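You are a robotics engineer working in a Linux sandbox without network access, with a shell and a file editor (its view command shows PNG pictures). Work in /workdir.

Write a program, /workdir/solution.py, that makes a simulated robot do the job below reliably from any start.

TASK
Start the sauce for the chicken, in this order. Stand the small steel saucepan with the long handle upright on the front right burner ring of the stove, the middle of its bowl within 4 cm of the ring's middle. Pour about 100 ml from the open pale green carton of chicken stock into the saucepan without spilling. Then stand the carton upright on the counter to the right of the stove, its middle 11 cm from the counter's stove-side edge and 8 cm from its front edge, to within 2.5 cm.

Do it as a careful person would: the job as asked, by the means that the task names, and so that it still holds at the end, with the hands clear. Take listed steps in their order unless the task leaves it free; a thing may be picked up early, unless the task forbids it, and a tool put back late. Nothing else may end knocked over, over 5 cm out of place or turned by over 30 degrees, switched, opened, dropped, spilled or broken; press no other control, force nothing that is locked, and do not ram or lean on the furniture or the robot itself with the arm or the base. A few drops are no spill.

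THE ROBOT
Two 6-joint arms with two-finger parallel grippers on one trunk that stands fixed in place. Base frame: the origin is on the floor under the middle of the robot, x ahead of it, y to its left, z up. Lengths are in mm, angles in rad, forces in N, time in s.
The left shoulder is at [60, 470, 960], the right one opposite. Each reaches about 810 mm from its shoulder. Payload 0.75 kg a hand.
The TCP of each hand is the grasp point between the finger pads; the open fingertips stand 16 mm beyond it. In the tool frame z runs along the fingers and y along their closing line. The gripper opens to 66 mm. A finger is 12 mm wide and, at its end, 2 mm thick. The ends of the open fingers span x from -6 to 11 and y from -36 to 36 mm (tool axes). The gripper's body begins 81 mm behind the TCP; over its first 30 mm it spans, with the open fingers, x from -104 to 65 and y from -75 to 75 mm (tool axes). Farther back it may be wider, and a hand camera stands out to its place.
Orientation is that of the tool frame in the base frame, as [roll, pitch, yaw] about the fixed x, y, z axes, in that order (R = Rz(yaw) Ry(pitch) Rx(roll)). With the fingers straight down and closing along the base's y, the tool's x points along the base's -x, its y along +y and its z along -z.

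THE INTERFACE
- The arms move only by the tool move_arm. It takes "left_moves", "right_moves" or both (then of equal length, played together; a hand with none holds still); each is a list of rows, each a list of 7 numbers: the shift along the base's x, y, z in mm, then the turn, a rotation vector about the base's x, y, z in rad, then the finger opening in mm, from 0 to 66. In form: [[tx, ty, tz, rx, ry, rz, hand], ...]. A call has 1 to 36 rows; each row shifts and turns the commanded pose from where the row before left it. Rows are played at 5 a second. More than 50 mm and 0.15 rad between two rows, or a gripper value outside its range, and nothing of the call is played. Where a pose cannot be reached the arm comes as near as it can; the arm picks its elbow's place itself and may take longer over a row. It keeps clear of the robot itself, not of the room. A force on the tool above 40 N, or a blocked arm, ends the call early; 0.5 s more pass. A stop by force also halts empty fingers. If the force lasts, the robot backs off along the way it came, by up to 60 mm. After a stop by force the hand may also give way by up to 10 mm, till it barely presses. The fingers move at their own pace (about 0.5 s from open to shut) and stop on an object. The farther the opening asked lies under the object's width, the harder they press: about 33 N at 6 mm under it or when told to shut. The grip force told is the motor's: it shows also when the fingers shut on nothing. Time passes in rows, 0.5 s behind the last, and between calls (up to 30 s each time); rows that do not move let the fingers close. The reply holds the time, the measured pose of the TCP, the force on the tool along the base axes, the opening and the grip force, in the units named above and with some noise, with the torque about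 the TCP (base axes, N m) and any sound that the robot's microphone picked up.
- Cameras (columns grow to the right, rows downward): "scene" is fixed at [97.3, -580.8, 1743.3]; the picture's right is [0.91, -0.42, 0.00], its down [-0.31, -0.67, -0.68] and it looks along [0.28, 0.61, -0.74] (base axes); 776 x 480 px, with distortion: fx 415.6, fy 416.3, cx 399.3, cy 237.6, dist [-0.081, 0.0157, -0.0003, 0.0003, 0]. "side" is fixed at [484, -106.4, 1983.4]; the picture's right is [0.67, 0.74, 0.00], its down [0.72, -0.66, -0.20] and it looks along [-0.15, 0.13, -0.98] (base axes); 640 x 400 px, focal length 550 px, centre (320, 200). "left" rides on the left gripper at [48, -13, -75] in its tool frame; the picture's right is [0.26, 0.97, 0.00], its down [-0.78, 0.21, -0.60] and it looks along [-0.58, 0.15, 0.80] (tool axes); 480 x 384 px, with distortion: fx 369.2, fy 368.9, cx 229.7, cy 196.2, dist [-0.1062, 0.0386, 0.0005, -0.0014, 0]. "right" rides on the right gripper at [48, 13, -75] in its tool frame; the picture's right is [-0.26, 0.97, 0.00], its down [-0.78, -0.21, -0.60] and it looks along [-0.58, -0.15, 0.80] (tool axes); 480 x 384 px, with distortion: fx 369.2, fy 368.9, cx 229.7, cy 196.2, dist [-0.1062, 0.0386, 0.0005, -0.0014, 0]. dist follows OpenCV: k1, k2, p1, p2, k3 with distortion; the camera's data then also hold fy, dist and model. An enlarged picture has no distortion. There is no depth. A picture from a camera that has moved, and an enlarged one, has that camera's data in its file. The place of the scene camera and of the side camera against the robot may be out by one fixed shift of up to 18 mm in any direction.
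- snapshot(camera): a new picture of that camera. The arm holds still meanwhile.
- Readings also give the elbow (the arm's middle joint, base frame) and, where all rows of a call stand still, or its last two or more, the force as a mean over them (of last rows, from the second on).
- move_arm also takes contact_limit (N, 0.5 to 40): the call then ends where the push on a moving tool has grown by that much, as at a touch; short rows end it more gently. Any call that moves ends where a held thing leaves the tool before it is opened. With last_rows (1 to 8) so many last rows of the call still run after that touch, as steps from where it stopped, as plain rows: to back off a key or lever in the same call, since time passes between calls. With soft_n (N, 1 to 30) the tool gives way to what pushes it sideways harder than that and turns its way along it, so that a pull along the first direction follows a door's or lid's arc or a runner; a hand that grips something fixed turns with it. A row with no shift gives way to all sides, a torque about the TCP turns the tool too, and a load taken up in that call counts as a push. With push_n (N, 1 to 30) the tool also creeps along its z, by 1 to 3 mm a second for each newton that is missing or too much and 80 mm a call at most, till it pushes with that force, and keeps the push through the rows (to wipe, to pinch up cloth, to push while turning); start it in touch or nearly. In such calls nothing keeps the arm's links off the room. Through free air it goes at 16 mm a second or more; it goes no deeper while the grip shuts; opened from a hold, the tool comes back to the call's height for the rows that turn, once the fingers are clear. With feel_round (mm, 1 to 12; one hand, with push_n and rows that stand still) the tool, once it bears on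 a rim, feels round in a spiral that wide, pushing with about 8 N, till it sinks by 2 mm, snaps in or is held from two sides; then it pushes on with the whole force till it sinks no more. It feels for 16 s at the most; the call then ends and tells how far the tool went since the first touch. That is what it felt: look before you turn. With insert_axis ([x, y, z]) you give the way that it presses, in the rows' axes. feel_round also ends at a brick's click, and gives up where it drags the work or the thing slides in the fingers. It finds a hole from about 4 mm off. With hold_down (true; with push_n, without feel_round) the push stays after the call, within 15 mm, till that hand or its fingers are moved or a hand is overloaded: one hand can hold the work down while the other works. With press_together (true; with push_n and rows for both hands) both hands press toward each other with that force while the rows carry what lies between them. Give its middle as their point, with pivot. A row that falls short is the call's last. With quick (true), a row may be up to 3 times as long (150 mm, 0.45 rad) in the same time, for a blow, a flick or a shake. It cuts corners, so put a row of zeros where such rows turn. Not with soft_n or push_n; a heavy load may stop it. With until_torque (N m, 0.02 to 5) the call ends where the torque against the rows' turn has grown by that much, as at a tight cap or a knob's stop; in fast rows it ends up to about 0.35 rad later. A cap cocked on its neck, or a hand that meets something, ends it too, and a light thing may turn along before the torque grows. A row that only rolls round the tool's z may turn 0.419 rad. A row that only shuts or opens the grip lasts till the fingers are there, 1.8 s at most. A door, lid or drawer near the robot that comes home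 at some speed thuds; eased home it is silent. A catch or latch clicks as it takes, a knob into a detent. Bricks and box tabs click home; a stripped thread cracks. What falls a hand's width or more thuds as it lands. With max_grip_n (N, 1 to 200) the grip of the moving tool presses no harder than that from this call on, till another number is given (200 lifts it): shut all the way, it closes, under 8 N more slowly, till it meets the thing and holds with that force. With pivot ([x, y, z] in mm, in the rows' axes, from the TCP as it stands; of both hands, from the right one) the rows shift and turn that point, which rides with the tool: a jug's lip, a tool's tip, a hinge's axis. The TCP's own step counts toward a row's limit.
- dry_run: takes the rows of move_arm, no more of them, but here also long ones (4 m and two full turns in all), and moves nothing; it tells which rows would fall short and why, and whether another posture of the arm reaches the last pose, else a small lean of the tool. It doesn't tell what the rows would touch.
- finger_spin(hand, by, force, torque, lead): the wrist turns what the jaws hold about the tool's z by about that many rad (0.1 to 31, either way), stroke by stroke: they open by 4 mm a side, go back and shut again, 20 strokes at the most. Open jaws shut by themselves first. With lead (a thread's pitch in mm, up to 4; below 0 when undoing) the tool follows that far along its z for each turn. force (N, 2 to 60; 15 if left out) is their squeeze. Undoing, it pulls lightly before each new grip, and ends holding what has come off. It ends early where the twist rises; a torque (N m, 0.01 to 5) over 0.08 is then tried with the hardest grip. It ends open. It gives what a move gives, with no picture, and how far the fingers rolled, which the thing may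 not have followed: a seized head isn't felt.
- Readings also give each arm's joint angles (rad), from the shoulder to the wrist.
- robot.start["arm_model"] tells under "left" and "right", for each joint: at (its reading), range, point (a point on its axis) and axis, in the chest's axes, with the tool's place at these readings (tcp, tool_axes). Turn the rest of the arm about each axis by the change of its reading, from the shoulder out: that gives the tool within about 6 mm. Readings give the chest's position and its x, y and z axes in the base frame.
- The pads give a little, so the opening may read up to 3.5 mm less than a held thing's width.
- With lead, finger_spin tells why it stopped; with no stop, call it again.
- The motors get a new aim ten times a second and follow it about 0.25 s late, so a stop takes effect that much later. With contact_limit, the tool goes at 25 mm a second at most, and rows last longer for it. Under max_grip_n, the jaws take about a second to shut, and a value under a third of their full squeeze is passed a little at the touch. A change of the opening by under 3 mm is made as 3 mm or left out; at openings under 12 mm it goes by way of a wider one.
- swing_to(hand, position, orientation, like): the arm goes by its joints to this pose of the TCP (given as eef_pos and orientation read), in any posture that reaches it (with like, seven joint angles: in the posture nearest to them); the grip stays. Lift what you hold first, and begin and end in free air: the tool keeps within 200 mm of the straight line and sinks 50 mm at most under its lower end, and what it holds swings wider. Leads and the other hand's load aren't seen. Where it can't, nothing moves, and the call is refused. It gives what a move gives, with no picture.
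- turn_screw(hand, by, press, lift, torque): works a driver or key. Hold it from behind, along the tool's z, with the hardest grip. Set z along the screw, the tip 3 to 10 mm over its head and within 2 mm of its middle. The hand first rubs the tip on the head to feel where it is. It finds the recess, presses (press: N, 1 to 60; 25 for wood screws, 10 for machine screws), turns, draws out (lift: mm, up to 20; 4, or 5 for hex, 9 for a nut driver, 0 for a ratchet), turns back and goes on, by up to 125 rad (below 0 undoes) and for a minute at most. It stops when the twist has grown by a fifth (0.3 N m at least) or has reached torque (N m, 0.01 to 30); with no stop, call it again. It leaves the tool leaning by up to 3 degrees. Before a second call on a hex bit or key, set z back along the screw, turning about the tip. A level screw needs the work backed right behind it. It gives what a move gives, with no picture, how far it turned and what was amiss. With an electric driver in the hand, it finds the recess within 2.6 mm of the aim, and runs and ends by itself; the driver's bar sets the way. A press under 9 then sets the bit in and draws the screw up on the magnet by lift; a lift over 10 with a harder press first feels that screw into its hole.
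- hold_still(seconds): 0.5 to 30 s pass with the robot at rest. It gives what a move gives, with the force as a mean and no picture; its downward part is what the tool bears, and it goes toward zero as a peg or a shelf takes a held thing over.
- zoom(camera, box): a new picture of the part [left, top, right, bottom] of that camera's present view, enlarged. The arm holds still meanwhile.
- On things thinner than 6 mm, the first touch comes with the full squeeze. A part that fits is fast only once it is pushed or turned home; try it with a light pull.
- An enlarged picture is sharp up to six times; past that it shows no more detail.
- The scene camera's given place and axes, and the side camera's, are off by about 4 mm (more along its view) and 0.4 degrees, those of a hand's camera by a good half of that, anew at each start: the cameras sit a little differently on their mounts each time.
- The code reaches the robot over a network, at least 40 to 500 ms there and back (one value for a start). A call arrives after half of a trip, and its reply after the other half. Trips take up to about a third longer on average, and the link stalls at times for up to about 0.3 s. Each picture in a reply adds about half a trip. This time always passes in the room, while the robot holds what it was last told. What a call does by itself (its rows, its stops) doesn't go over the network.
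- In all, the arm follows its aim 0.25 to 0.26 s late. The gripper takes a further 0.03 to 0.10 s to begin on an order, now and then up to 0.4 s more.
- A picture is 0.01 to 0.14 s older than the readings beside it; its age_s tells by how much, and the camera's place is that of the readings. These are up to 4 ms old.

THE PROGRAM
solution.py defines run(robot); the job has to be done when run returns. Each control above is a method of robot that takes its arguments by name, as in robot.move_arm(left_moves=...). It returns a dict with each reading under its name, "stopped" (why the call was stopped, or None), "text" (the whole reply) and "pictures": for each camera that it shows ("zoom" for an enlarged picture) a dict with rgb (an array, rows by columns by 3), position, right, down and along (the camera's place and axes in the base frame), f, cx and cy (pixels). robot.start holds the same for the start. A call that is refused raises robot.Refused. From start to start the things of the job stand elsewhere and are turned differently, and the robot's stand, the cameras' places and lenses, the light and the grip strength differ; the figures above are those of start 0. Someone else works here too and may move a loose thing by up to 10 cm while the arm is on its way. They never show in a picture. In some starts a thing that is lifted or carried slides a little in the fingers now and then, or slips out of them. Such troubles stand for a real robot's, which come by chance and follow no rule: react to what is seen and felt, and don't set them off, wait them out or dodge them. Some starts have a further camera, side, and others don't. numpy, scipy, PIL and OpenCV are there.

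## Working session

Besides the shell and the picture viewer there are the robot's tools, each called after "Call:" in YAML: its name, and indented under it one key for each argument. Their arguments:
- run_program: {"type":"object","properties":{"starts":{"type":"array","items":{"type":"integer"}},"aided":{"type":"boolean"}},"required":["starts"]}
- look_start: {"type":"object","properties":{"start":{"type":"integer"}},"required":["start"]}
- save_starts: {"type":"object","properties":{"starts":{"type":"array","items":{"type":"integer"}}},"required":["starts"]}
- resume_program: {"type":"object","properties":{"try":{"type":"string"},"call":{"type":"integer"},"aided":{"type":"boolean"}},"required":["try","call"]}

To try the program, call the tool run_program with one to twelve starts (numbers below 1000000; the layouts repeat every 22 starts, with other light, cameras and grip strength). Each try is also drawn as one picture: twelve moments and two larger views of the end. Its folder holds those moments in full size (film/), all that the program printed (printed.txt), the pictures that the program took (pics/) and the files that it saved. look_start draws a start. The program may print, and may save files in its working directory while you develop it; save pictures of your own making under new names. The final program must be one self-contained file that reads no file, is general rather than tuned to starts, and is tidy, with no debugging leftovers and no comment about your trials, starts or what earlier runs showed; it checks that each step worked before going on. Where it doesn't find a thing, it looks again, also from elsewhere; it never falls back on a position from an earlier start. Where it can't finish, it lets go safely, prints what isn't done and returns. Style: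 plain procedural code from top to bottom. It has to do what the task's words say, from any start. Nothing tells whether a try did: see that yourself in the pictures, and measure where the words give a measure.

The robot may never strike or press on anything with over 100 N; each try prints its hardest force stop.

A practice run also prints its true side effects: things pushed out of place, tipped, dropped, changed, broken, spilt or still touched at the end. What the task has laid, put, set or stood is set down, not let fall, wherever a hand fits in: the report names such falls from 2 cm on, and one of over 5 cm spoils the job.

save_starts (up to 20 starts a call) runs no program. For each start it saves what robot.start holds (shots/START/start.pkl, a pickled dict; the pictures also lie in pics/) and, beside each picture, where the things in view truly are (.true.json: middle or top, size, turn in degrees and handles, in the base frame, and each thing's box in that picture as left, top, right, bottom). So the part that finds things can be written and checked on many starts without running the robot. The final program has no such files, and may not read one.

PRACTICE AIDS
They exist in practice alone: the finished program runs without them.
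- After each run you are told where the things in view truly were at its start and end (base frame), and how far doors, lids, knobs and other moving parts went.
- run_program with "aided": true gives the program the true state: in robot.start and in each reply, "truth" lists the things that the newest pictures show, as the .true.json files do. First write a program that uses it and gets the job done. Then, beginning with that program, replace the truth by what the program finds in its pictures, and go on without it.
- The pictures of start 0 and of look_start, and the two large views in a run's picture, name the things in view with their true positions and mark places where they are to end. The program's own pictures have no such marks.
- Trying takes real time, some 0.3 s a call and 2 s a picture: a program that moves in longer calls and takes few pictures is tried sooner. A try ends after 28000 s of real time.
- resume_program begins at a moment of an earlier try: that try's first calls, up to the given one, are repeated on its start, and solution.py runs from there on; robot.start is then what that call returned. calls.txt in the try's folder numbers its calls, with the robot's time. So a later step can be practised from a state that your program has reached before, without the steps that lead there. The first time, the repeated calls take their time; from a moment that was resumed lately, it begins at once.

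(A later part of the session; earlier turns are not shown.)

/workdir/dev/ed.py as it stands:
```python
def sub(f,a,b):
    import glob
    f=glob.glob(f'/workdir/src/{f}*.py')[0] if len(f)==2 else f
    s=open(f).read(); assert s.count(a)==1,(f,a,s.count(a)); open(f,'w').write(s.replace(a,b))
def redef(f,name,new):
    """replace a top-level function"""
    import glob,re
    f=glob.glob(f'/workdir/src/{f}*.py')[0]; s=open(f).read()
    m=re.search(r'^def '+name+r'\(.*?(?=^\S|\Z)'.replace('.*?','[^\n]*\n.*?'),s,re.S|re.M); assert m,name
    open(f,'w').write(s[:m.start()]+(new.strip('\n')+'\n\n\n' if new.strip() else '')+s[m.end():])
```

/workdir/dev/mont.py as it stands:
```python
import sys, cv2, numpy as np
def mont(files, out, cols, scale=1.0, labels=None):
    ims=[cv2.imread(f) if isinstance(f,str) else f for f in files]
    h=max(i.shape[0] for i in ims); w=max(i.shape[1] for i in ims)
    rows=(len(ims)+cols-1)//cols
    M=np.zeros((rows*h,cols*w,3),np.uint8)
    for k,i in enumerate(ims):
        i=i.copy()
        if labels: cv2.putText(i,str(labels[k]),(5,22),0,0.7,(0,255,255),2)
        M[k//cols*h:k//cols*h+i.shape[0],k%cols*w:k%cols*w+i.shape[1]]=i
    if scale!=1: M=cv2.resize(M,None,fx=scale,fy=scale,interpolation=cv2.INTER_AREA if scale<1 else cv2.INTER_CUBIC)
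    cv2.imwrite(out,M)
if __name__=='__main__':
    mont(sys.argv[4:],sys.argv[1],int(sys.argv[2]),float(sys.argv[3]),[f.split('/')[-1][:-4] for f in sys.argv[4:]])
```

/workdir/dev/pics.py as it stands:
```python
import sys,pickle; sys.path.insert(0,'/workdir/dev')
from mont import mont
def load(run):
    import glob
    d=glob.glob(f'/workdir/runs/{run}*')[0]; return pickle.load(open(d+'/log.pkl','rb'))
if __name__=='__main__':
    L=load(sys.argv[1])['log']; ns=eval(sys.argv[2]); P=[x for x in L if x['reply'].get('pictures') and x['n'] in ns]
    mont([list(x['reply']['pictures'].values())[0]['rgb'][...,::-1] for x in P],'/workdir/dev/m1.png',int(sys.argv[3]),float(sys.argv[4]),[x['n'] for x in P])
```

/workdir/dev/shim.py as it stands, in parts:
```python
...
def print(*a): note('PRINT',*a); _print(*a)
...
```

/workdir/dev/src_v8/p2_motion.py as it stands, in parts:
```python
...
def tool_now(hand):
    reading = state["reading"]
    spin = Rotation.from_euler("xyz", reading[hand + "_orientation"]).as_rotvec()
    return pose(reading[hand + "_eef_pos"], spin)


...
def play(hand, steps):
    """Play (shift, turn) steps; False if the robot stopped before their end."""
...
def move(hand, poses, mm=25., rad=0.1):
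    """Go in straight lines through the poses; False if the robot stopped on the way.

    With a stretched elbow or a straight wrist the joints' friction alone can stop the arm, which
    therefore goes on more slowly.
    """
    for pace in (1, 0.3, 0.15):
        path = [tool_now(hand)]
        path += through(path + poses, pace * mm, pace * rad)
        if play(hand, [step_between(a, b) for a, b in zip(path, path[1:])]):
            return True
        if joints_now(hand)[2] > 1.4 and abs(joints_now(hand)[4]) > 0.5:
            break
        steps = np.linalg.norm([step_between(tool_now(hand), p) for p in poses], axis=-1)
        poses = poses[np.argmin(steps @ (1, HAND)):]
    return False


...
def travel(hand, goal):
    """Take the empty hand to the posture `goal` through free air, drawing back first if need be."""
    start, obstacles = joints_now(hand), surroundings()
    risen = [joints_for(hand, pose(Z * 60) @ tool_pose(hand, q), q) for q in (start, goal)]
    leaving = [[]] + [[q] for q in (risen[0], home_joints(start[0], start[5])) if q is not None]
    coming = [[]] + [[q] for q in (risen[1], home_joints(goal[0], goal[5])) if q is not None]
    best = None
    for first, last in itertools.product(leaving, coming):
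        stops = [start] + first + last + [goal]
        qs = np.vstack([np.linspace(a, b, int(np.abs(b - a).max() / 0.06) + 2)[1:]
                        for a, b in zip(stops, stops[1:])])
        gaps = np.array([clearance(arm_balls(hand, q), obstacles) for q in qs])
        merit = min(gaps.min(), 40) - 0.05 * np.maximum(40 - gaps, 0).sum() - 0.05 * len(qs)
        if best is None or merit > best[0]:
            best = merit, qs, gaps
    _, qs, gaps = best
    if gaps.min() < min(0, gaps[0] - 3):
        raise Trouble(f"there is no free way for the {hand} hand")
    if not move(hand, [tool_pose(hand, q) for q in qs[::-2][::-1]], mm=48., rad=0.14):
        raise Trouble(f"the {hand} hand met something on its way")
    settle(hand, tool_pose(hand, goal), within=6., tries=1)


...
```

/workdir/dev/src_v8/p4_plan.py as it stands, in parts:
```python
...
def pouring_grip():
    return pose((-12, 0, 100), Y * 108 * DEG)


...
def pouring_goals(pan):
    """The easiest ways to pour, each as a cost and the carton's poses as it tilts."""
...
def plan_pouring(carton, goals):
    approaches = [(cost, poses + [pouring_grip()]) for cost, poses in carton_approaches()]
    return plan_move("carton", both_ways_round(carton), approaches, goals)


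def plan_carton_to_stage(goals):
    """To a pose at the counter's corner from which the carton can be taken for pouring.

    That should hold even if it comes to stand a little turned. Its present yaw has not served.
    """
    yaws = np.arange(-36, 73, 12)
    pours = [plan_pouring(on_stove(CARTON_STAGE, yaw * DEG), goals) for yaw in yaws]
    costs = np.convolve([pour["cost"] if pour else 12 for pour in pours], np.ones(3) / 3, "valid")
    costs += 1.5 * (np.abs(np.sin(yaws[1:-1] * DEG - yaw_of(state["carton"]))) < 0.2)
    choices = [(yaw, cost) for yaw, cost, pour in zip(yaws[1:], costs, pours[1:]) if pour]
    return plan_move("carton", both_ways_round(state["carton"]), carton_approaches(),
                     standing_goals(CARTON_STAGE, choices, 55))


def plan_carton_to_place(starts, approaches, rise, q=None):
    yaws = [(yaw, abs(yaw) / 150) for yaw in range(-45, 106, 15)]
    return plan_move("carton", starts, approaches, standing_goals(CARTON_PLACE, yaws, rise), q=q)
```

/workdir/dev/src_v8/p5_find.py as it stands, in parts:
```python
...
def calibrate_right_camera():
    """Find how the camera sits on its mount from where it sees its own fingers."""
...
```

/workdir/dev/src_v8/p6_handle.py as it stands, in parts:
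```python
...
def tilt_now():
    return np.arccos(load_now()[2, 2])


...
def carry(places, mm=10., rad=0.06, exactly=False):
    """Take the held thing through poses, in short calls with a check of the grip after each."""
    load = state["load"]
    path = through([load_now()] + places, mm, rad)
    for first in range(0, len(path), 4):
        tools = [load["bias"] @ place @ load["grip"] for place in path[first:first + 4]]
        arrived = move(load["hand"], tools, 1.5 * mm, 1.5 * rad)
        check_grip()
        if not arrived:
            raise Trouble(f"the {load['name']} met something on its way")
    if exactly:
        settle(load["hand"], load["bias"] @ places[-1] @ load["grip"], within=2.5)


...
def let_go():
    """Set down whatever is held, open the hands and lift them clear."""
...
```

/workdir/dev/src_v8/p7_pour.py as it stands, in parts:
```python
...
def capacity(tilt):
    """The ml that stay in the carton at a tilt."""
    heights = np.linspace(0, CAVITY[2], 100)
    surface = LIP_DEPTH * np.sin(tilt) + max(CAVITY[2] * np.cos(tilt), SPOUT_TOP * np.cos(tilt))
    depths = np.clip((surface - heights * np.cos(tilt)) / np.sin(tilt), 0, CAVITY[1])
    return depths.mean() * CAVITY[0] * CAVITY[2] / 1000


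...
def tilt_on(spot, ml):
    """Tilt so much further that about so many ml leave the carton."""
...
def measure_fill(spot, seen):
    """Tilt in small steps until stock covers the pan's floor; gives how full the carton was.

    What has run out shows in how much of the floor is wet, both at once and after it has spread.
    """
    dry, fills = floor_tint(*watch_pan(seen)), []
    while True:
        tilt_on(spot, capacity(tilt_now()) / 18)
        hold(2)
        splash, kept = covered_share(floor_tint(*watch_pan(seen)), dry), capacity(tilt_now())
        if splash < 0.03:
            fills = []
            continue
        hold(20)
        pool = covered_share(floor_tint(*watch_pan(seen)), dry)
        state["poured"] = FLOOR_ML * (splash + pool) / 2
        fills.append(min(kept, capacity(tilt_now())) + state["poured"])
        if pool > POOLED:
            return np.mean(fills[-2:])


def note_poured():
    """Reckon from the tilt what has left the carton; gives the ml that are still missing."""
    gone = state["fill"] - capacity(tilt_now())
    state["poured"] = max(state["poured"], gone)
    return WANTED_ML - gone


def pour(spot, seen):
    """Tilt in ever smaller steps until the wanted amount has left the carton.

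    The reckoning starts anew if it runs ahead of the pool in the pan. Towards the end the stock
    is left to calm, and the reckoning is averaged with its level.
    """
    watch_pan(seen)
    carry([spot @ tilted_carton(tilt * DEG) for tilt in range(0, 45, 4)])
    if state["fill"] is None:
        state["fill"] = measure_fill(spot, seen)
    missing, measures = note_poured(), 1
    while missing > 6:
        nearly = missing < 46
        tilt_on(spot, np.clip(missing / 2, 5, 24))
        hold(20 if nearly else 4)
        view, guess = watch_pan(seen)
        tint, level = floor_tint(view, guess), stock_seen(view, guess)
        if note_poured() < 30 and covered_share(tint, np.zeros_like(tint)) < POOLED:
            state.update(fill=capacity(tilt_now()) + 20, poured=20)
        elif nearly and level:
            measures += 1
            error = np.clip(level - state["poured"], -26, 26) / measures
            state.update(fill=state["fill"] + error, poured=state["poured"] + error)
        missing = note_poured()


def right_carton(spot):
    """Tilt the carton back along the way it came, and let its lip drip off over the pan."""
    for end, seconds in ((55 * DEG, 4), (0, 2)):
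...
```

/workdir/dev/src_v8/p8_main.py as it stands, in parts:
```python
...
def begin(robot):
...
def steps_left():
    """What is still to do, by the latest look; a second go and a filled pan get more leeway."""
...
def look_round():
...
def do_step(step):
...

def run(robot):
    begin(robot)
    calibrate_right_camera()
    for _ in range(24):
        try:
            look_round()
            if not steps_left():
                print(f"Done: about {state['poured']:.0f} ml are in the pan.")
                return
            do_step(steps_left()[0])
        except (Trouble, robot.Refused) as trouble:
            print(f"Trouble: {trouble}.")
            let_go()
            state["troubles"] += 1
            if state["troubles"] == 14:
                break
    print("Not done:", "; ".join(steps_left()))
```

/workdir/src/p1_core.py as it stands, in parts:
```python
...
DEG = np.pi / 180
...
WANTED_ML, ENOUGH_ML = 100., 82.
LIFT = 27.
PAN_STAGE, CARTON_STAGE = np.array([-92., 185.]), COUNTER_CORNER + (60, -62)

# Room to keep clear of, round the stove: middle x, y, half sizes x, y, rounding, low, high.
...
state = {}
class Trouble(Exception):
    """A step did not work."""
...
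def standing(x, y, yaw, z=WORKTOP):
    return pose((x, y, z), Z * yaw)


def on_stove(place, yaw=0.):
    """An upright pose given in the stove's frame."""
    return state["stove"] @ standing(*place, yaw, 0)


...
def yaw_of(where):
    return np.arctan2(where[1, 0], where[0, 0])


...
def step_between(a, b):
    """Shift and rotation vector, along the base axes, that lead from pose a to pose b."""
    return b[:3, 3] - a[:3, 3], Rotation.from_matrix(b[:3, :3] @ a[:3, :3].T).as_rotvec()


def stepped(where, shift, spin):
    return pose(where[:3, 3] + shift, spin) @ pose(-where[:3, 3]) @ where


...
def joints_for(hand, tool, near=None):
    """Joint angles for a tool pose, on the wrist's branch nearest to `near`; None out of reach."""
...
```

```bash
cd /workdir && export OMP_NUM_THREADS=1 && python3 - <<'EOF'
exec(open('dev/ed.py').read())
sub('p4','yaws = np.arange(-36, 73, 12)','yaws = np.arange(-72, 73, 12)')
sub('p2','''    """Go in straight lines through the poses; False if the robot stopped on the way.
''','''    """Go in straight lines through the poses; False if the robot stopped or fell short.
''')
sub('p2','''        if play(hand, [step_between(a, b) for a, b in zip(path, path[1:])]):
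            return True
''','''        if play(hand, [step_between(a, b) for a, b in zip(path, path[1:])]):
            shift, spin = step_between(tool_now(hand), poses[-1])
            return np.linalg.norm(shift) < 60 and np.linalg.norm(spin) < 0.2
''')
sub('p2','''f"the {hand} hand met something on its way"''','''f"the {hand} hand was held up on its way"''')
sub('p6','''f"the {load['name']} met something on its way"''','''f"the {load['name']} was held up on its way"''')
sub('p7','''    while True:
        tilt_on(spot, capacity(tilt_now()) / 18)''','''    for _ in range(60):
        tilt_on(spot, capacity(tilt_now()) / 18)''')
sub('p7','''            return np.mean(fills[-2:])
''','''            return np.mean(fills[-2:])
    raise Trouble("no stock comes out of the carton")
''')
sub('p7','''    while missing > 6:
        nearly''','''    for _ in range(50):
        if missing < 6:
            return
        nearly''')
sub('p7','''        missing = note_poured()


def right_carton''','''        missing = note_poured()
    raise Trouble("the carton does not tilt far enough")


def right_carton''')
redef('p8','run','''
def run(robot):
    begin(robot)
    calibrate_right_camera()
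    for _ in range(24):
        try:
            look_round()
            if not steps_left() or state["reading"]["t"] - robot.start["t"] > PATIENCE:
                break
            do_step(steps_left()[0])
        except (Trouble, robot.Refused) as trouble:
            print(f"Trouble: {trouble}.")
            let_go()
            state["troubles"] += 1
            if state["troubles"] == 14:
                break
    if steps_left():
        print("Not done:", "; ".join(steps_left()))
    else:
        print(f"Done: about {state['poured']:.0f} ml are in the pan.")
''')
s=open('src/p8_main.py').read().rstrip('\n')+'\n'; open('src/p8_main.py','w').write(s)
sub('p1','''LIFT = 27.
''','''LIFT = 27.
PATIENCE = 1600.      # s; no step is begun later than this
''')
EOF
cat > dev/t79.py <<'EOF'
# old or new planner: choices for the pan, the staging and the pour
import sys,glob,time,pickle,re
exec(''.join(open(f).read() for f in sorted(glob.glob(f'/workdir/{sys.argv[1]}/p[1-8]*.py'))))
st=pickle.load(open('/workdir/runs/025_start120/log.pkl','rb'))['start']
class Rb: start=st
def d(p): return '-' if p is None else f"{p['hand'][0]} c{p['cost']:.1f} y{yaw_of(p['start'])/DEG:.0f}>{yaw_of(p['ending'][0])/DEG:.0f} q{np.abs(p['qs'][:,4]).min():.2f}"
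for B,pyaw in (((460,-350),132),((510,100),110),((510,100),185),((610,0),186),((510,-100),110),((560,150),113),((560,-50),188),((560,-150),114),((560,50),112),((510,50),165)):
    begin(Rb); state['stove']=standing(*B,0); state['carton']=on_stove((-48,-231),89*DEG); state['pan']=on_stove((5,-8),pyaw*DEG)
    goals=pouring_goals(state['pan']); p=plan_pouring(state['carton'],goals); s=p2=None
    if not (p and p['cost']<3):
        s=plan_carton_to_stage(goals); state['carton']=s['ending'][0]; p2=plan_pouring(state['carton'],goals)
    q=p2 or p; f=plan_carton_to_place([q['ending'][0]],[(0,[pouring_grip()])],100,joints_for('right',q['ending'][0]@pouring_grip()))
    print(B,pyaw,'direct',d(p),'| stage',d(s),'| pour',d(p2),'| on',d(f),flush=True)
EOF
(timeout 280 python3 dev/t79.py dev/src_v8 > dev/o0.txt 2>&1 &) ; timeout 280 python3 dev/t79.py src > dev/o1.txt 2>&1; sleep 1; paste -d'\n' dev/o0.txt dev/o1.txt
```

```text
(460, -350) 132 direct r c3.8 y-91>-36 q1.20 | stage r c5.7 y-91>24 q0.80 | pour r c5.0 y24>-30 q0.13 | on r c1.4 y-30>-45 q0.50
(460, -350) 132 direct r c3.8 y-91>-36 q1.20 | stage r c4.4 y-91>-60 q0.99 | pour r c3.8 y-60>-36 q0.93 | on r c1.4 y-36>-45 q0.50
(510, 100) 110 direct - | stage r c4.5 y89>0 q1.19 | pour r c2.4 y0>6 q0.84 | on r c0.9 y6>0 q0.84
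(510, 100) 110 direct - | stage r c4.5 y89>0 q1.19 | pour r c2.4 y0>6 q0.84 | on r c0.9 y6>0 q0.84
(510, 100) 185 direct - | stage r c4.8 y89>0 q1.19 | pour r c2.7 y0>6 q0.84 | on r c0.9 y6>0 q0.84
(510, 100) 185 direct - | stage r c4.8 y89>0 q1.19 | pour r c2.7 y0>6 q0.84 | on r c0.9 y6>0 q0.84
(610, 0) 186 direct - | stage r c5.7 y89>-12 q0.81 | pour r c3.0 y-12>6 q0.54 | on r c0.9 y6>0 q0.48
(610, 0) 186 direct - | stage r c5.7 y89>-12 q0.81 | pour r c3.0 y-12>6 q0.54 | on r c0.9 y6>0 q0.48
(510, -100) 110 direct r c5.5 y-91>-6 q0.86 | stage r c4.9 y89>-24 q1.39 | pour r c3.2 y-24>6 q0.44 | on r c1.1 y6>-15 q0.54
(510, -100) 110 direct r c5.5 y-91>-6 q0.86 | stage r c4.9 y89>-24 q1.39 | pour r c3.2 y-24>6 q0.44 | on r c1.1 y6>-15 q0.54
(560, 150) 113 direct - | stage r c9.5 y89>0 q0.73 | pour r c6.2 y0>24 q0.38 | on r c1.9 y24>0 q0.39
(560, 150) 113 direct - | stage r c9.5 y89>0 q0.73 | pour r c6.2 y0>24 q0.38 | on r c1.9 y24>0 q0.39
(560, -50) 188 direct - | stage r c4.9 y89>-24 q1.46 | pour r c3.2 y-24>6 q0.52 | on r c0.9 y6>0 q0.41
(560, -50) 188 direct - | stage r c4.9 y89>-24 q1.46 | pour r c3.2 y-24>6 q0.52 | on r c0.9 y6>0 q0.41
(560, -150) 114 direct r c5.1 y-91>-6 q0.67 | stage r c5.2 y89>-24 q1.40 | pour r c3.4 y-24>0 q0.36 | on r c1.1 y0>-15 q0.51

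(560, 50) 112 direct - | stage r c4.6 y89>-12 q1.20 | pour r c2.4 y-12>6 q0.70 | on r c0.9 y6>0 q0.69

(510, 50) 165 direct - | stage r c4.3 y89>0 q1.44 | pour r c2.6 y0>0 q0.86 | on r c0.9 y0>0 q0.84
```

```bash
cd /workdir && export OMP_NUM_THREADS=1 && cat > dev/t80.py <<'EOF'
exec(open('/workdir/dev/lib.py').read())
import os
L=[]; steps=[]
for d in sorted(glob.glob('runs/02[345]_*')):
    if not os.path.exists(d+'/log.pkl'): continue
    R=pickle.load(open(d+'/log.pkl','rb'))
    steps.append(sum(x['call']=='zoom' and x['kw']['camera']=='left' for x in R['log']))
    for x in R['log']:
        if x['call']!='move_arm' or 'out of reach' in x['reply']['text'] or x['reply']['stopped']: continue
        h='left' if 'left_moves' in x['kw'] else 'right'; y=x['reply']; r=np.array(x['kw'][h+'_moves'])
        state['reading']=x['reading']; a=tool_now(h)
        for row in r: a=stepped(a,row[:3],row[3:6])
        state['reading']=y; sh,sp=step_between(tool_now(h),a); L.append((np.linalg.norm(sh),np.linalg.norm(sp),len(r),d[5:],x['n']))
print(sorted(L)[-5:]); print(sorted(L,key=lambda l:l[1])[-5:]); print(max(steps)); print(R['start'].get('t'))
EOF
python3 dev/t80.py
```

```text
[(np.float64(34.62973969812369), np.float64(0.059816451071906425), 34, '023_start81', 61), (np.float64(34.89502417181954), np.float64(0.05843686237195298), 36, '024_start103', 58), (np.float64(35.68035313963258), np.float64(0.06697446818280076), 5, '023_start83', 67), (np.float64(39.375078406971305), np.float64(0.06438942221709916), 24, '023_start80', 49), (np.float64(39.80666778004449), np.float64(0.07836655626122792), 6, '024_start96', 65)]
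[(np.float64(23.798067011329167), np.float64(0.07120514965613994), 29, '025_start107', 10), (np.float64(21.222307427857015), np.float64(0.07599886265689512), 31, '023_start88', 10), (np.float64(39.80666778004449), np.float64(0.07836655626122792), 6, '024_start96', 65), (np.float64(23.556435352232256), np.float64(0.07851468946751665), 29, '025_start108', 9), (np.float64(4.879533863235284), np.float64(0.08541960513125141), 4, '024_start98', 183)]
44
0.0
```

```bash
cd /workdir && cat src/p[1-8]*.py > solution.py && python3 -m py_compile solution.py && awk 'length>100' solution.py; grep -n "while " solution.py; cp -r src dev/src_v9; sed -n '/^def measure_fill/,/^def right_carton/p' solution.py
```

```text
1106:    while heights[-1] > lowest and holding() and move(hand, [pose(-step * Z) @ tool_now(hand)]):
1219:    while state["reading"]["t"] < until:
1302:    """Pour while the left hand watches the pan, then stand the carton in its place."""
def measure_fill(spot, seen):
    """Tilt in small steps until stock covers the pan's floor; gives how full the carton was.

    What has run out shows in how much of the floor is wet, both at once and after it has spread.
    """
    dry, fills = floor_tint(*watch_pan(seen)), []
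    for _ in range(60):
        tilt_on(spot, capacity(tilt_now()) / 18)
        hold(2)
        splash, kept = covered_share(floor_tint(*watch_pan(seen)), dry), capacity(tilt_now())
        if splash < 0.03:
            fills = []
            continue
        hold(20)
        pool = covered_share(floor_tint(*watch_pan(seen)), dry)
        state["poured"] = FLOOR_ML * (splash + pool) / 2
        fills.append(min(kept, capacity(tilt_now())) + state["poured"])
        if pool > POOLED:
            return np.mean(fills[-2:])
    raise Trouble("no stock comes out of the carton")


def note_poured():
    """Reckon from the tilt what has left the carton; gives the ml that are still missing."""
    gone = state["fill"] - capacity(tilt_now())
    state["poured"] = max(state["poured"], gone)
    return WANTED_ML - gone


def pour(spot, seen):
    """Tilt in ever smaller steps until the wanted amount has left the carton.

    The reckoning starts anew if it runs ahead of the pool in the pan. Towards the end the stock
    is left to calm, and the reckoning is averaged with its level.
    """
    watch_pan(seen)
    carry([spot @ tilted_carton(tilt * DEG) for tilt in range(0, 45, 4)])
    if state["fill"] is None:
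        state["fill"] = measure_fill(spot, seen)
    missing, measures = note_poured(), 1
    for _ in range(50):
        if missing < 6:
            return
        nearly = missing < 46
        tilt_on(spot, np.clip(missing / 2, 5, 24))
        hold(20 if nearly else 4)
        view, guess = watch_pan(seen)
        tint, level = floor_tint(view, guess), stock_seen(view, guess)
        if note_poured() < 30 and covered_share(tint, np.zeros_like(tint)) < POOLED:
            state.update(fill=capacity(tilt_now()) + 20, poured=20)
        elif nearly and level:
            measures += 1
            error = np.clip(level - state["poured"], -26, 26) / measures
            state.update(fill=state["fill"] + error, poured=state["poured"] + error)
        missing = note_poured()
    raise Trouble("the carton does not tilt far enough")


def right_carton(spot):
```

Call:
run_program:
  starts: [2210,2232,3310,3332]

```text
start 2210: the program ran to its end; ended at 572 s after 402 calls; force stops 0; side effects: none; picture: runs/028_start2210/film.png
truly, at the start (base frame, mm): small saucepan middle [440.0, -170.0, 962.0], turned -93.0 degrees; front right burner top [460.0, -350.0, 912.0], turned -90.0 degrees; stock carton middle [412.0, -581.0, 1002.0], turned -90.0 degrees; kitchen counter middle [656.0, -1650.0, 949.0], turned -90.0 degrees; oil bottle stopper middle [525.0, 530.0, 1197.0], turned -50.0 degrees; glass oil bottle middle [525.0, 530.0, 1048.0], turned -50.0 degrees; egg middle [466.0, 386.0, 938.0], turned -102.0 degrees; egg middle [466.0, 331.0, 938.0], turned -100.0 degrees; mill crank middle [583.0, 520.0, 1271.0], turned to -0.0 degrees (shut 0.0, open 360.0); egg dish middle [500.0, 350.0, 925.0], turned -90.0 degrees; egg middle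 [539.0, 386.0, 938.0], turned -104.0 degrees; carton cap middle [350.0, -500.0, 918.0], turned -90.0 degrees; wooden pepper mill middle [625.0, 520.0, 1079.0], turned -82.0 degrees; egg middle [538.0, 331.0, 938.0], turned -103.0 degrees; espresso power button middle [539.0, -599.0, 1182.0], slid to -0.0 (shut 0.0, open 2.0); microwave start button middle [537.0, -415.0, 1464.0], slid to -0.0 (shut 0.0, open 2.0)
truly, at the end (base frame, mm): small saucepan middle [399.0, -312.0, 962.0], turned 153.0 degrees; front right burner top [460.0, -350.0, 912.0], turned -90.0 degrees; stock carton middle [383.0, -664.0, 1002.0], turned -44.0 degrees; kitchen counter middle [656.0, -1650.0, 949.0], turned -90.0 degrees; carton cap middle [350.0, -500.0, 918.0], turned -90.0 degrees; egg middle [466.0, 386.0, 938.0], turned -102.0 degrees; oil bottle stopper middle [525.0, 530.0, 1197.0], turned -50.0 degrees; glass oil bottle middle [525.0, 530.0, 1048.0], turned -50.0 degrees; egg middle [466.0, 331.0, 938.0], turned -100.0 degrees; coffee button middle [539.0, -599.0, 1132.0], slid to -0.0 (shut 0.0, open 2.0); espresso power button middle [539.0, -599.0, 1182.0], slid to -0.0 (shut 0.0, open 2.0); egg dish middle [500.0, 350.0, 925.0], turned -90.0 degrees; egg middle [539.0, 386.0, 938.0], turned -104.0 degrees; chicken breast middle [292.0, -833.0, 929.0]; steel milk jug middle [502.0, -716.0, 998.0], turned -85.0 degrees; egg middle [538.0, 331.0, 938.0], turned -103.0 degrees
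truly, parts that move: mill crank turns from 0 (shut) to 360 (open) degrees: -0 at the start, -0 to -0 on the way, -0 at the end; espresso power button slides from 0 (shut) to 2 (open) mm: -0 at the start, -0 to -0 on the way, -0 at the end; microwave start button slides from 0 (shut) to 2 (open) mm: -0 at the start, -0 to -0 on the way, -0 at the end; coffee button slides from 0 (shut) to 2 (open) mm: -0 at the start, -0 to -0 on the way, -0 at the end; microwave stop button slides from 0 (shut) to 2 (open) mm: -0 at the start, -0 to -0 on the way, -0 at the end; stove light button slides from 0 (shut) to 2 (open) mm: -0 at the start, -0 to -0 on the way, -0 at the end; hot water knob turns from 0 (shut) to 90 (open) degrees: 0 at the start, 0 to 0 on the way, 0 at the end; grinder head turns from 0 (shut) to 360 (open) degrees: 0 at the start, 0 to 0 on the way, 0 at the end
Trouble: the fingers did not close on the pan.
Done: about 98 ml are in the pan.

start 2232: the program ran to its end; ended at 632 s after 410 calls; force stops 0; side effects: none; picture: runs/028_start2232/film.png
truly, at the start (base frame, mm): small saucepan middle [440.0, -170.0, 962.0], turned -93.0 degrees; front right burner top [460.0, -350.0, 912.0], turned -90.0 degrees; stock carton middle [412.0, -581.0, 1002.0], turned -90.0 degrees; kitchen counter middle [656.0, -1650.0, 949.0], turned -90.0 degrees; oil bottle stopper middle [525.0, 530.0, 1197.0], turned -50.0 degrees; glass oil bottle middle [525.0, 530.0, 1048.0], turned -50.0 degrees; egg middle [466.0, 386.0, 938.0], turned -102.0 degrees; egg middle [466.0, 331.0, 938.0], turned -100.0 degrees; mill crank middle [583.0, 520.0, 1271.0], turned to -0.0 degrees (shut 0.0, open 360.0); egg dish middle [500.0, 350.0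, 925.0], turned -90.0 degrees; egg middle [539.0, 386.0, 938.0], turned -104.0 degrees; wooden pepper mill middle [625.0, 520.0, 1079.0], turned -82.0 degrees; carton cap middle [350.0, -500.0, 918.0], turned -90.0 degrees; egg middle [538.0, 331.0, 938.0], turned -103.0 degrees; microwave start button middle [537.0, -415.0, 1464.0], slid to -0.0 (shut 0.0, open 2.0); microwave stop button middle [537.0, -463.0, 1464.0], slid to -0.0 (shut 0.0, open 2.0)
truly, at the end (base frame, mm): small saucepan middle [413.0, -287.0, 962.0], turned 131.0 degrees; front right burner top [460.0, -350.0, 912.0], turned -90.0 degrees; stock carton middle [386.0, -665.0, 1002.0], turned -44.0 degrees; kitchen counter middle [656.0, -1650.0, 949.0], turned -90.0 degrees; carton cap middle [350.0, -500.0, 918.0], turned -90.0 degrees; egg middle [466.0, 386.0, 938.0], turned -102.0 degrees; oil bottle stopper middle [525.0, 530.0, 1197.0], turned -50.0 degrees; egg middle [466.0, 331.0, 938.0], turned -100.0 degrees; glass oil bottle middle [525.0, 530.0, 1048.0], turned -50.0 degrees; egg dish middle [500.0, 350.0, 925.0], turned -90.0 degrees; egg middle [539.0, 386.0, 938.0], turned -104.0 degrees; chicken breast middle [292.0, -833.0, 929.0]; steel milk jug middle [502.0, -716.0, 998.0], turned -85.0 degrees; egg middle [538.0, 331.0, 938.0], turned -103.0 degrees; mill crank middle [583.0, 520.0, 1271.0], turned to -0.0 degrees (shut 0.0, open 360.0)
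truly, parts that move: mill crank turns from 0 (shut) to 360 (open) degrees: -0 at the start, -0 to -0 on the way, -0 at the end; microwave start button slides from 0 (shut) to 2 (open) mm: -0 at the start, -0 to -0 on the way, -0 at the end; microwave stop button slides from 0 (shut) to 2 (open) mm: -0 at the start, -0 to -0 on the way, -0 at the end; stove light button slides from 0 (shut) to 2 (open) mm: -0 at the start, -0 to -0 on the way, -0 at the end; espresso power button slides from 0 (shut) to 2 (open) mm: -0 at the start, -0 to -0 on the way, -0 at the end; hot water knob turns from 0 (shut) to 90 (open) degrees: 0 at the start, 0 to 0 on the way, 0 at the end; grinder head turns from 0 (shut) to 360 (open) degrees: 0 at the start, 0 to 0 on the way, 0 at the end; microwave door turns from 0 (shut) to 92 (open) degrees: 0 at the start, 0 to 0 on the way, 0 at the end
Done: about 94 ml are in the pan.

start 3310: the program ran to its end; ended at 654 s after 448 calls; force stops 0; side effects: none; picture: runs/028_start3310/film.png
truly, at the start (base frame, mm): small saucepan middle [440.0, -170.0, 962.0], turned -93.0 degrees; front right burner top [460.0, -350.0, 912.0], turned -90.0 degrees; stock carton middle [412.0, -581.0, 1002.0], turned -90.0 degrees; kitchen counter middle [656.0, -1650.0, 949.0], turned -90.0 degrees; oil bottle stopper middle [525.0, 530.0, 1197.0], turned -50.0 degrees; glass oil bottle middle [525.0, 530.0, 1048.0], turned -50.0 degrees; egg middle [466.0, 386.0, 938.0], turned -102.0 degrees; egg middle [466.0, 331.0, 938.0], turned -100.0 degrees; mill crank middle [583.0, 520.0, 1271.0], turned to -0.0 degrees (shut 0.0, open 360.0); egg dish middle [500.0, 350.0, 925.0], turned -90.0 degrees; egg middle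 [539.0, 386.0, 938.0], turned -104.0 degrees; wooden pepper mill middle [625.0, 520.0, 1079.0], turned -82.0 degrees; egg middle [538.0, 331.0, 938.0], turned -103.0 degrees; carton cap middle [350.0, -500.0, 918.0], turned -90.0 degrees; microwave start button middle [537.0, -415.0, 1464.0], slid to -0.0 (shut 0.0, open 2.0); microwave stop button middle [537.0, -463.0, 1464.0], slid to -0.0 (shut 0.0, open 2.0)
truly, at the end (base frame, mm): small saucepan middle [416.0, -293.0, 962.0], turned 133.0 degrees; front right burner top [460.0, -350.0, 912.0], turned -90.0 degrees; stock carton middle [383.0, -665.0, 1002.0], turned -44.0 degrees; kitchen counter middle [656.0, -1650.0, 949.0], turned -90.0 degrees; carton cap middle [350.0, -500.0, 918.0], turned -90.0 degrees; egg middle [466.0, 386.0, 938.0], turned -102.0 degrees; oil bottle stopper middle [525.0, 530.0, 1197.0], turned -50.0 degrees; egg middle [466.0, 331.0, 938.0], turned -100.0 degrees; glass oil bottle middle [525.0, 530.0, 1048.0], turned -50.0 degrees; coffee button middle [539.0, -599.0, 1132.0], slid to -0.0 (shut 0.0, open 2.0); espresso power button middle [539.0, -599.0, 1182.0], slid to -0.0 (shut 0.0, open 2.0); egg dish middle [500.0, 350.0, 925.0], turned -90.0 degrees; egg middle [539.0, 386.0, 938.0], turned -104.0 degrees; steel milk jug middle [502.0, -716.0, 998.0], turned -85.0 degrees; chicken breast middle [292.0, -833.0, 929.0]; egg middle [538.0, 331.0, 938.0], turned -103.0 degrees
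truly, parts that move: mill crank turns from 0 (shut) to 360 (open) degrees: -0 at the start, -0 to -0 on the way, -0 at the end; microwave start button slides from 0 (shut) to 2 (open) mm: -0 at the start, -0 to -0 on the way, -0 at the end; microwave stop button slides from 0 (shut) to 2 (open) mm: -0 at the start, -0 to -0 on the way, -0 at the end; espresso power button slides from 0 (shut) to 2 (open) mm: -0 at the start, -0 to -0 on the way, -0 at the end; coffee button slides from 0 (shut) to 2 (open) mm: -0 at the start, -0 to -0 on the way, -0 at the end; stove light button slides from 0 (shut) to 2 (open) mm: -0 at the start, -0 to -0 on the way, -0 at the end; hot water knob turns from 0 (shut) to 90 (open) degrees: 0 at the start, 0 to 0 on the way, 0 at the end; grinder head turns from 0 (shut) to 360 (open) degrees: 0 at the start, 0 to 0 on the way, 0 at the end
Done: about 110 ml are in the pan.

start 3332: the program ran to its end; ended at 635 s after 436 calls; force stops 0; side effects: none; picture: runs/028_start3332/film.png
truly, at the start (base frame, mm): small saucepan middle [440.0, -170.0, 962.0], turned -93.0 degrees; front right burner top [460.0, -350.0, 912.0], turned -90.0 degrees; stock carton middle [412.0, -581.0, 1002.0], turned -90.0 degrees; kitchen counter middle [656.0, -1650.0, 949.0], turned -90.0 degrees; oil bottle stopper middle [525.0, 530.0, 1197.0], turned -50.0 degrees; glass oil bottle middle [525.0, 530.0, 1048.0], turned -50.0 degrees; egg middle [466.0, 386.0, 938.0], turned -102.0 degrees; egg middle [466.0, 331.0, 938.0], turned -100.0 degrees; mill crank middle [583.0, 520.0, 1271.0], turned to -0.0 degrees (shut 0.0, open 360.0); egg dish middle [500.0, 350.0, 925.0], turned -90.0 degrees; egg middle [539.0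, 386.0, 938.0], turned -104.0 degrees; wooden pepper mill middle [625.0, 520.0, 1079.0], turned -82.0 degrees; egg middle [538.0, 331.0, 938.0], turned -103.0 degrees; carton cap middle [350.0, -500.0, 918.0], turned -90.0 degrees; microwave start button middle [537.0, -415.0, 1464.0], slid to -0.0 (shut 0.0, open 2.0); espresso power button middle [539.0, -599.0, 1182.0], slid to -0.0 (shut 0.0, open 2.0)
truly, at the end (base frame, mm): small saucepan middle [414.0, -295.0, 962.0], turned 132.0 degrees; front right burner top [460.0, -350.0, 912.0], turned -90.0 degrees; stock carton middle [384.0, -661.0, 1002.0], turned -44.0 degrees; kitchen counter middle [656.0, -1650.0, 949.0], turned -90.0 degrees; carton cap middle [350.0, -500.0, 918.0], turned -90.0 degrees; egg middle [466.0, 386.0, 938.0], turned -102.0 degrees; oil bottle stopper middle [525.0, 530.0, 1197.0], turned -50.0 degrees; glass oil bottle middle [525.0, 530.0, 1048.0], turned -50.0 degrees; egg middle [466.0, 331.0, 938.0], turned -100.0 degrees; coffee button middle [539.0, -599.0, 1132.0], slid to -0.0 (shut 0.0, open 2.0); espresso power button middle [539.0, -599.0, 1182.0], slid to -0.0 (shut 0.0, open 2.0); egg dish middle [500.0, 350.0, 925.0], turned -90.0 degrees; egg middle [539.0, 386.0, 938.0], turned -104.0 degrees; steel milk jug middle [502.0, -716.0, 998.0], turned -85.0 degrees; chicken breast middle [292.0, -833.0, 929.0]; egg middle [538.0, 331.0, 938.0], turned -103.0 degrees
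truly, parts that move: mill crank turns from 0 (shut) to 360 (open) degrees: -0 at the start, -0 to -0 on the way, -0 at the end; microwave start button slides from 0 (shut) to 2 (open) mm: -0 at the start, -0 to -0 on the way, -0 at the end; espresso power button slides from 0 (shut) to 2 (open) mm: -0 at the start, -0 to -0 on the way, -0 at the end; microwave stop button slides from 0 (shut) to 2 (open) mm: -0 at the start, -0 to -0 on the way, -0 at the end; coffee button slides from 0 (shut) to 2 (open) mm: -0 at the start, -0 to -0 on the way, -0 at the end; stove light button slides from 0 (shut) to 2 (open) mm: -0 at the start, -0 to -0 on the way, -0 at the end; hot water knob turns from 0 (shut) to 90 (open) degrees: 0 at the start, 0 to 0 on the way, 0 at the end; grinder head turns from 0 (shut) to 360 (open) degrees: 0 at the start, 0 to 0 on the way, 0 at the end
Done: about 104 ml are in the pan.
```

```bash
cd /workdir; cat src/p[1-8]*.py | diff - solution.py && echo same; wc solution.py; ls
```

```text
same
 1392  8120 62464 solution.py
__pycache__
dev
pics
runs
shots
solution.py
src
start0
```

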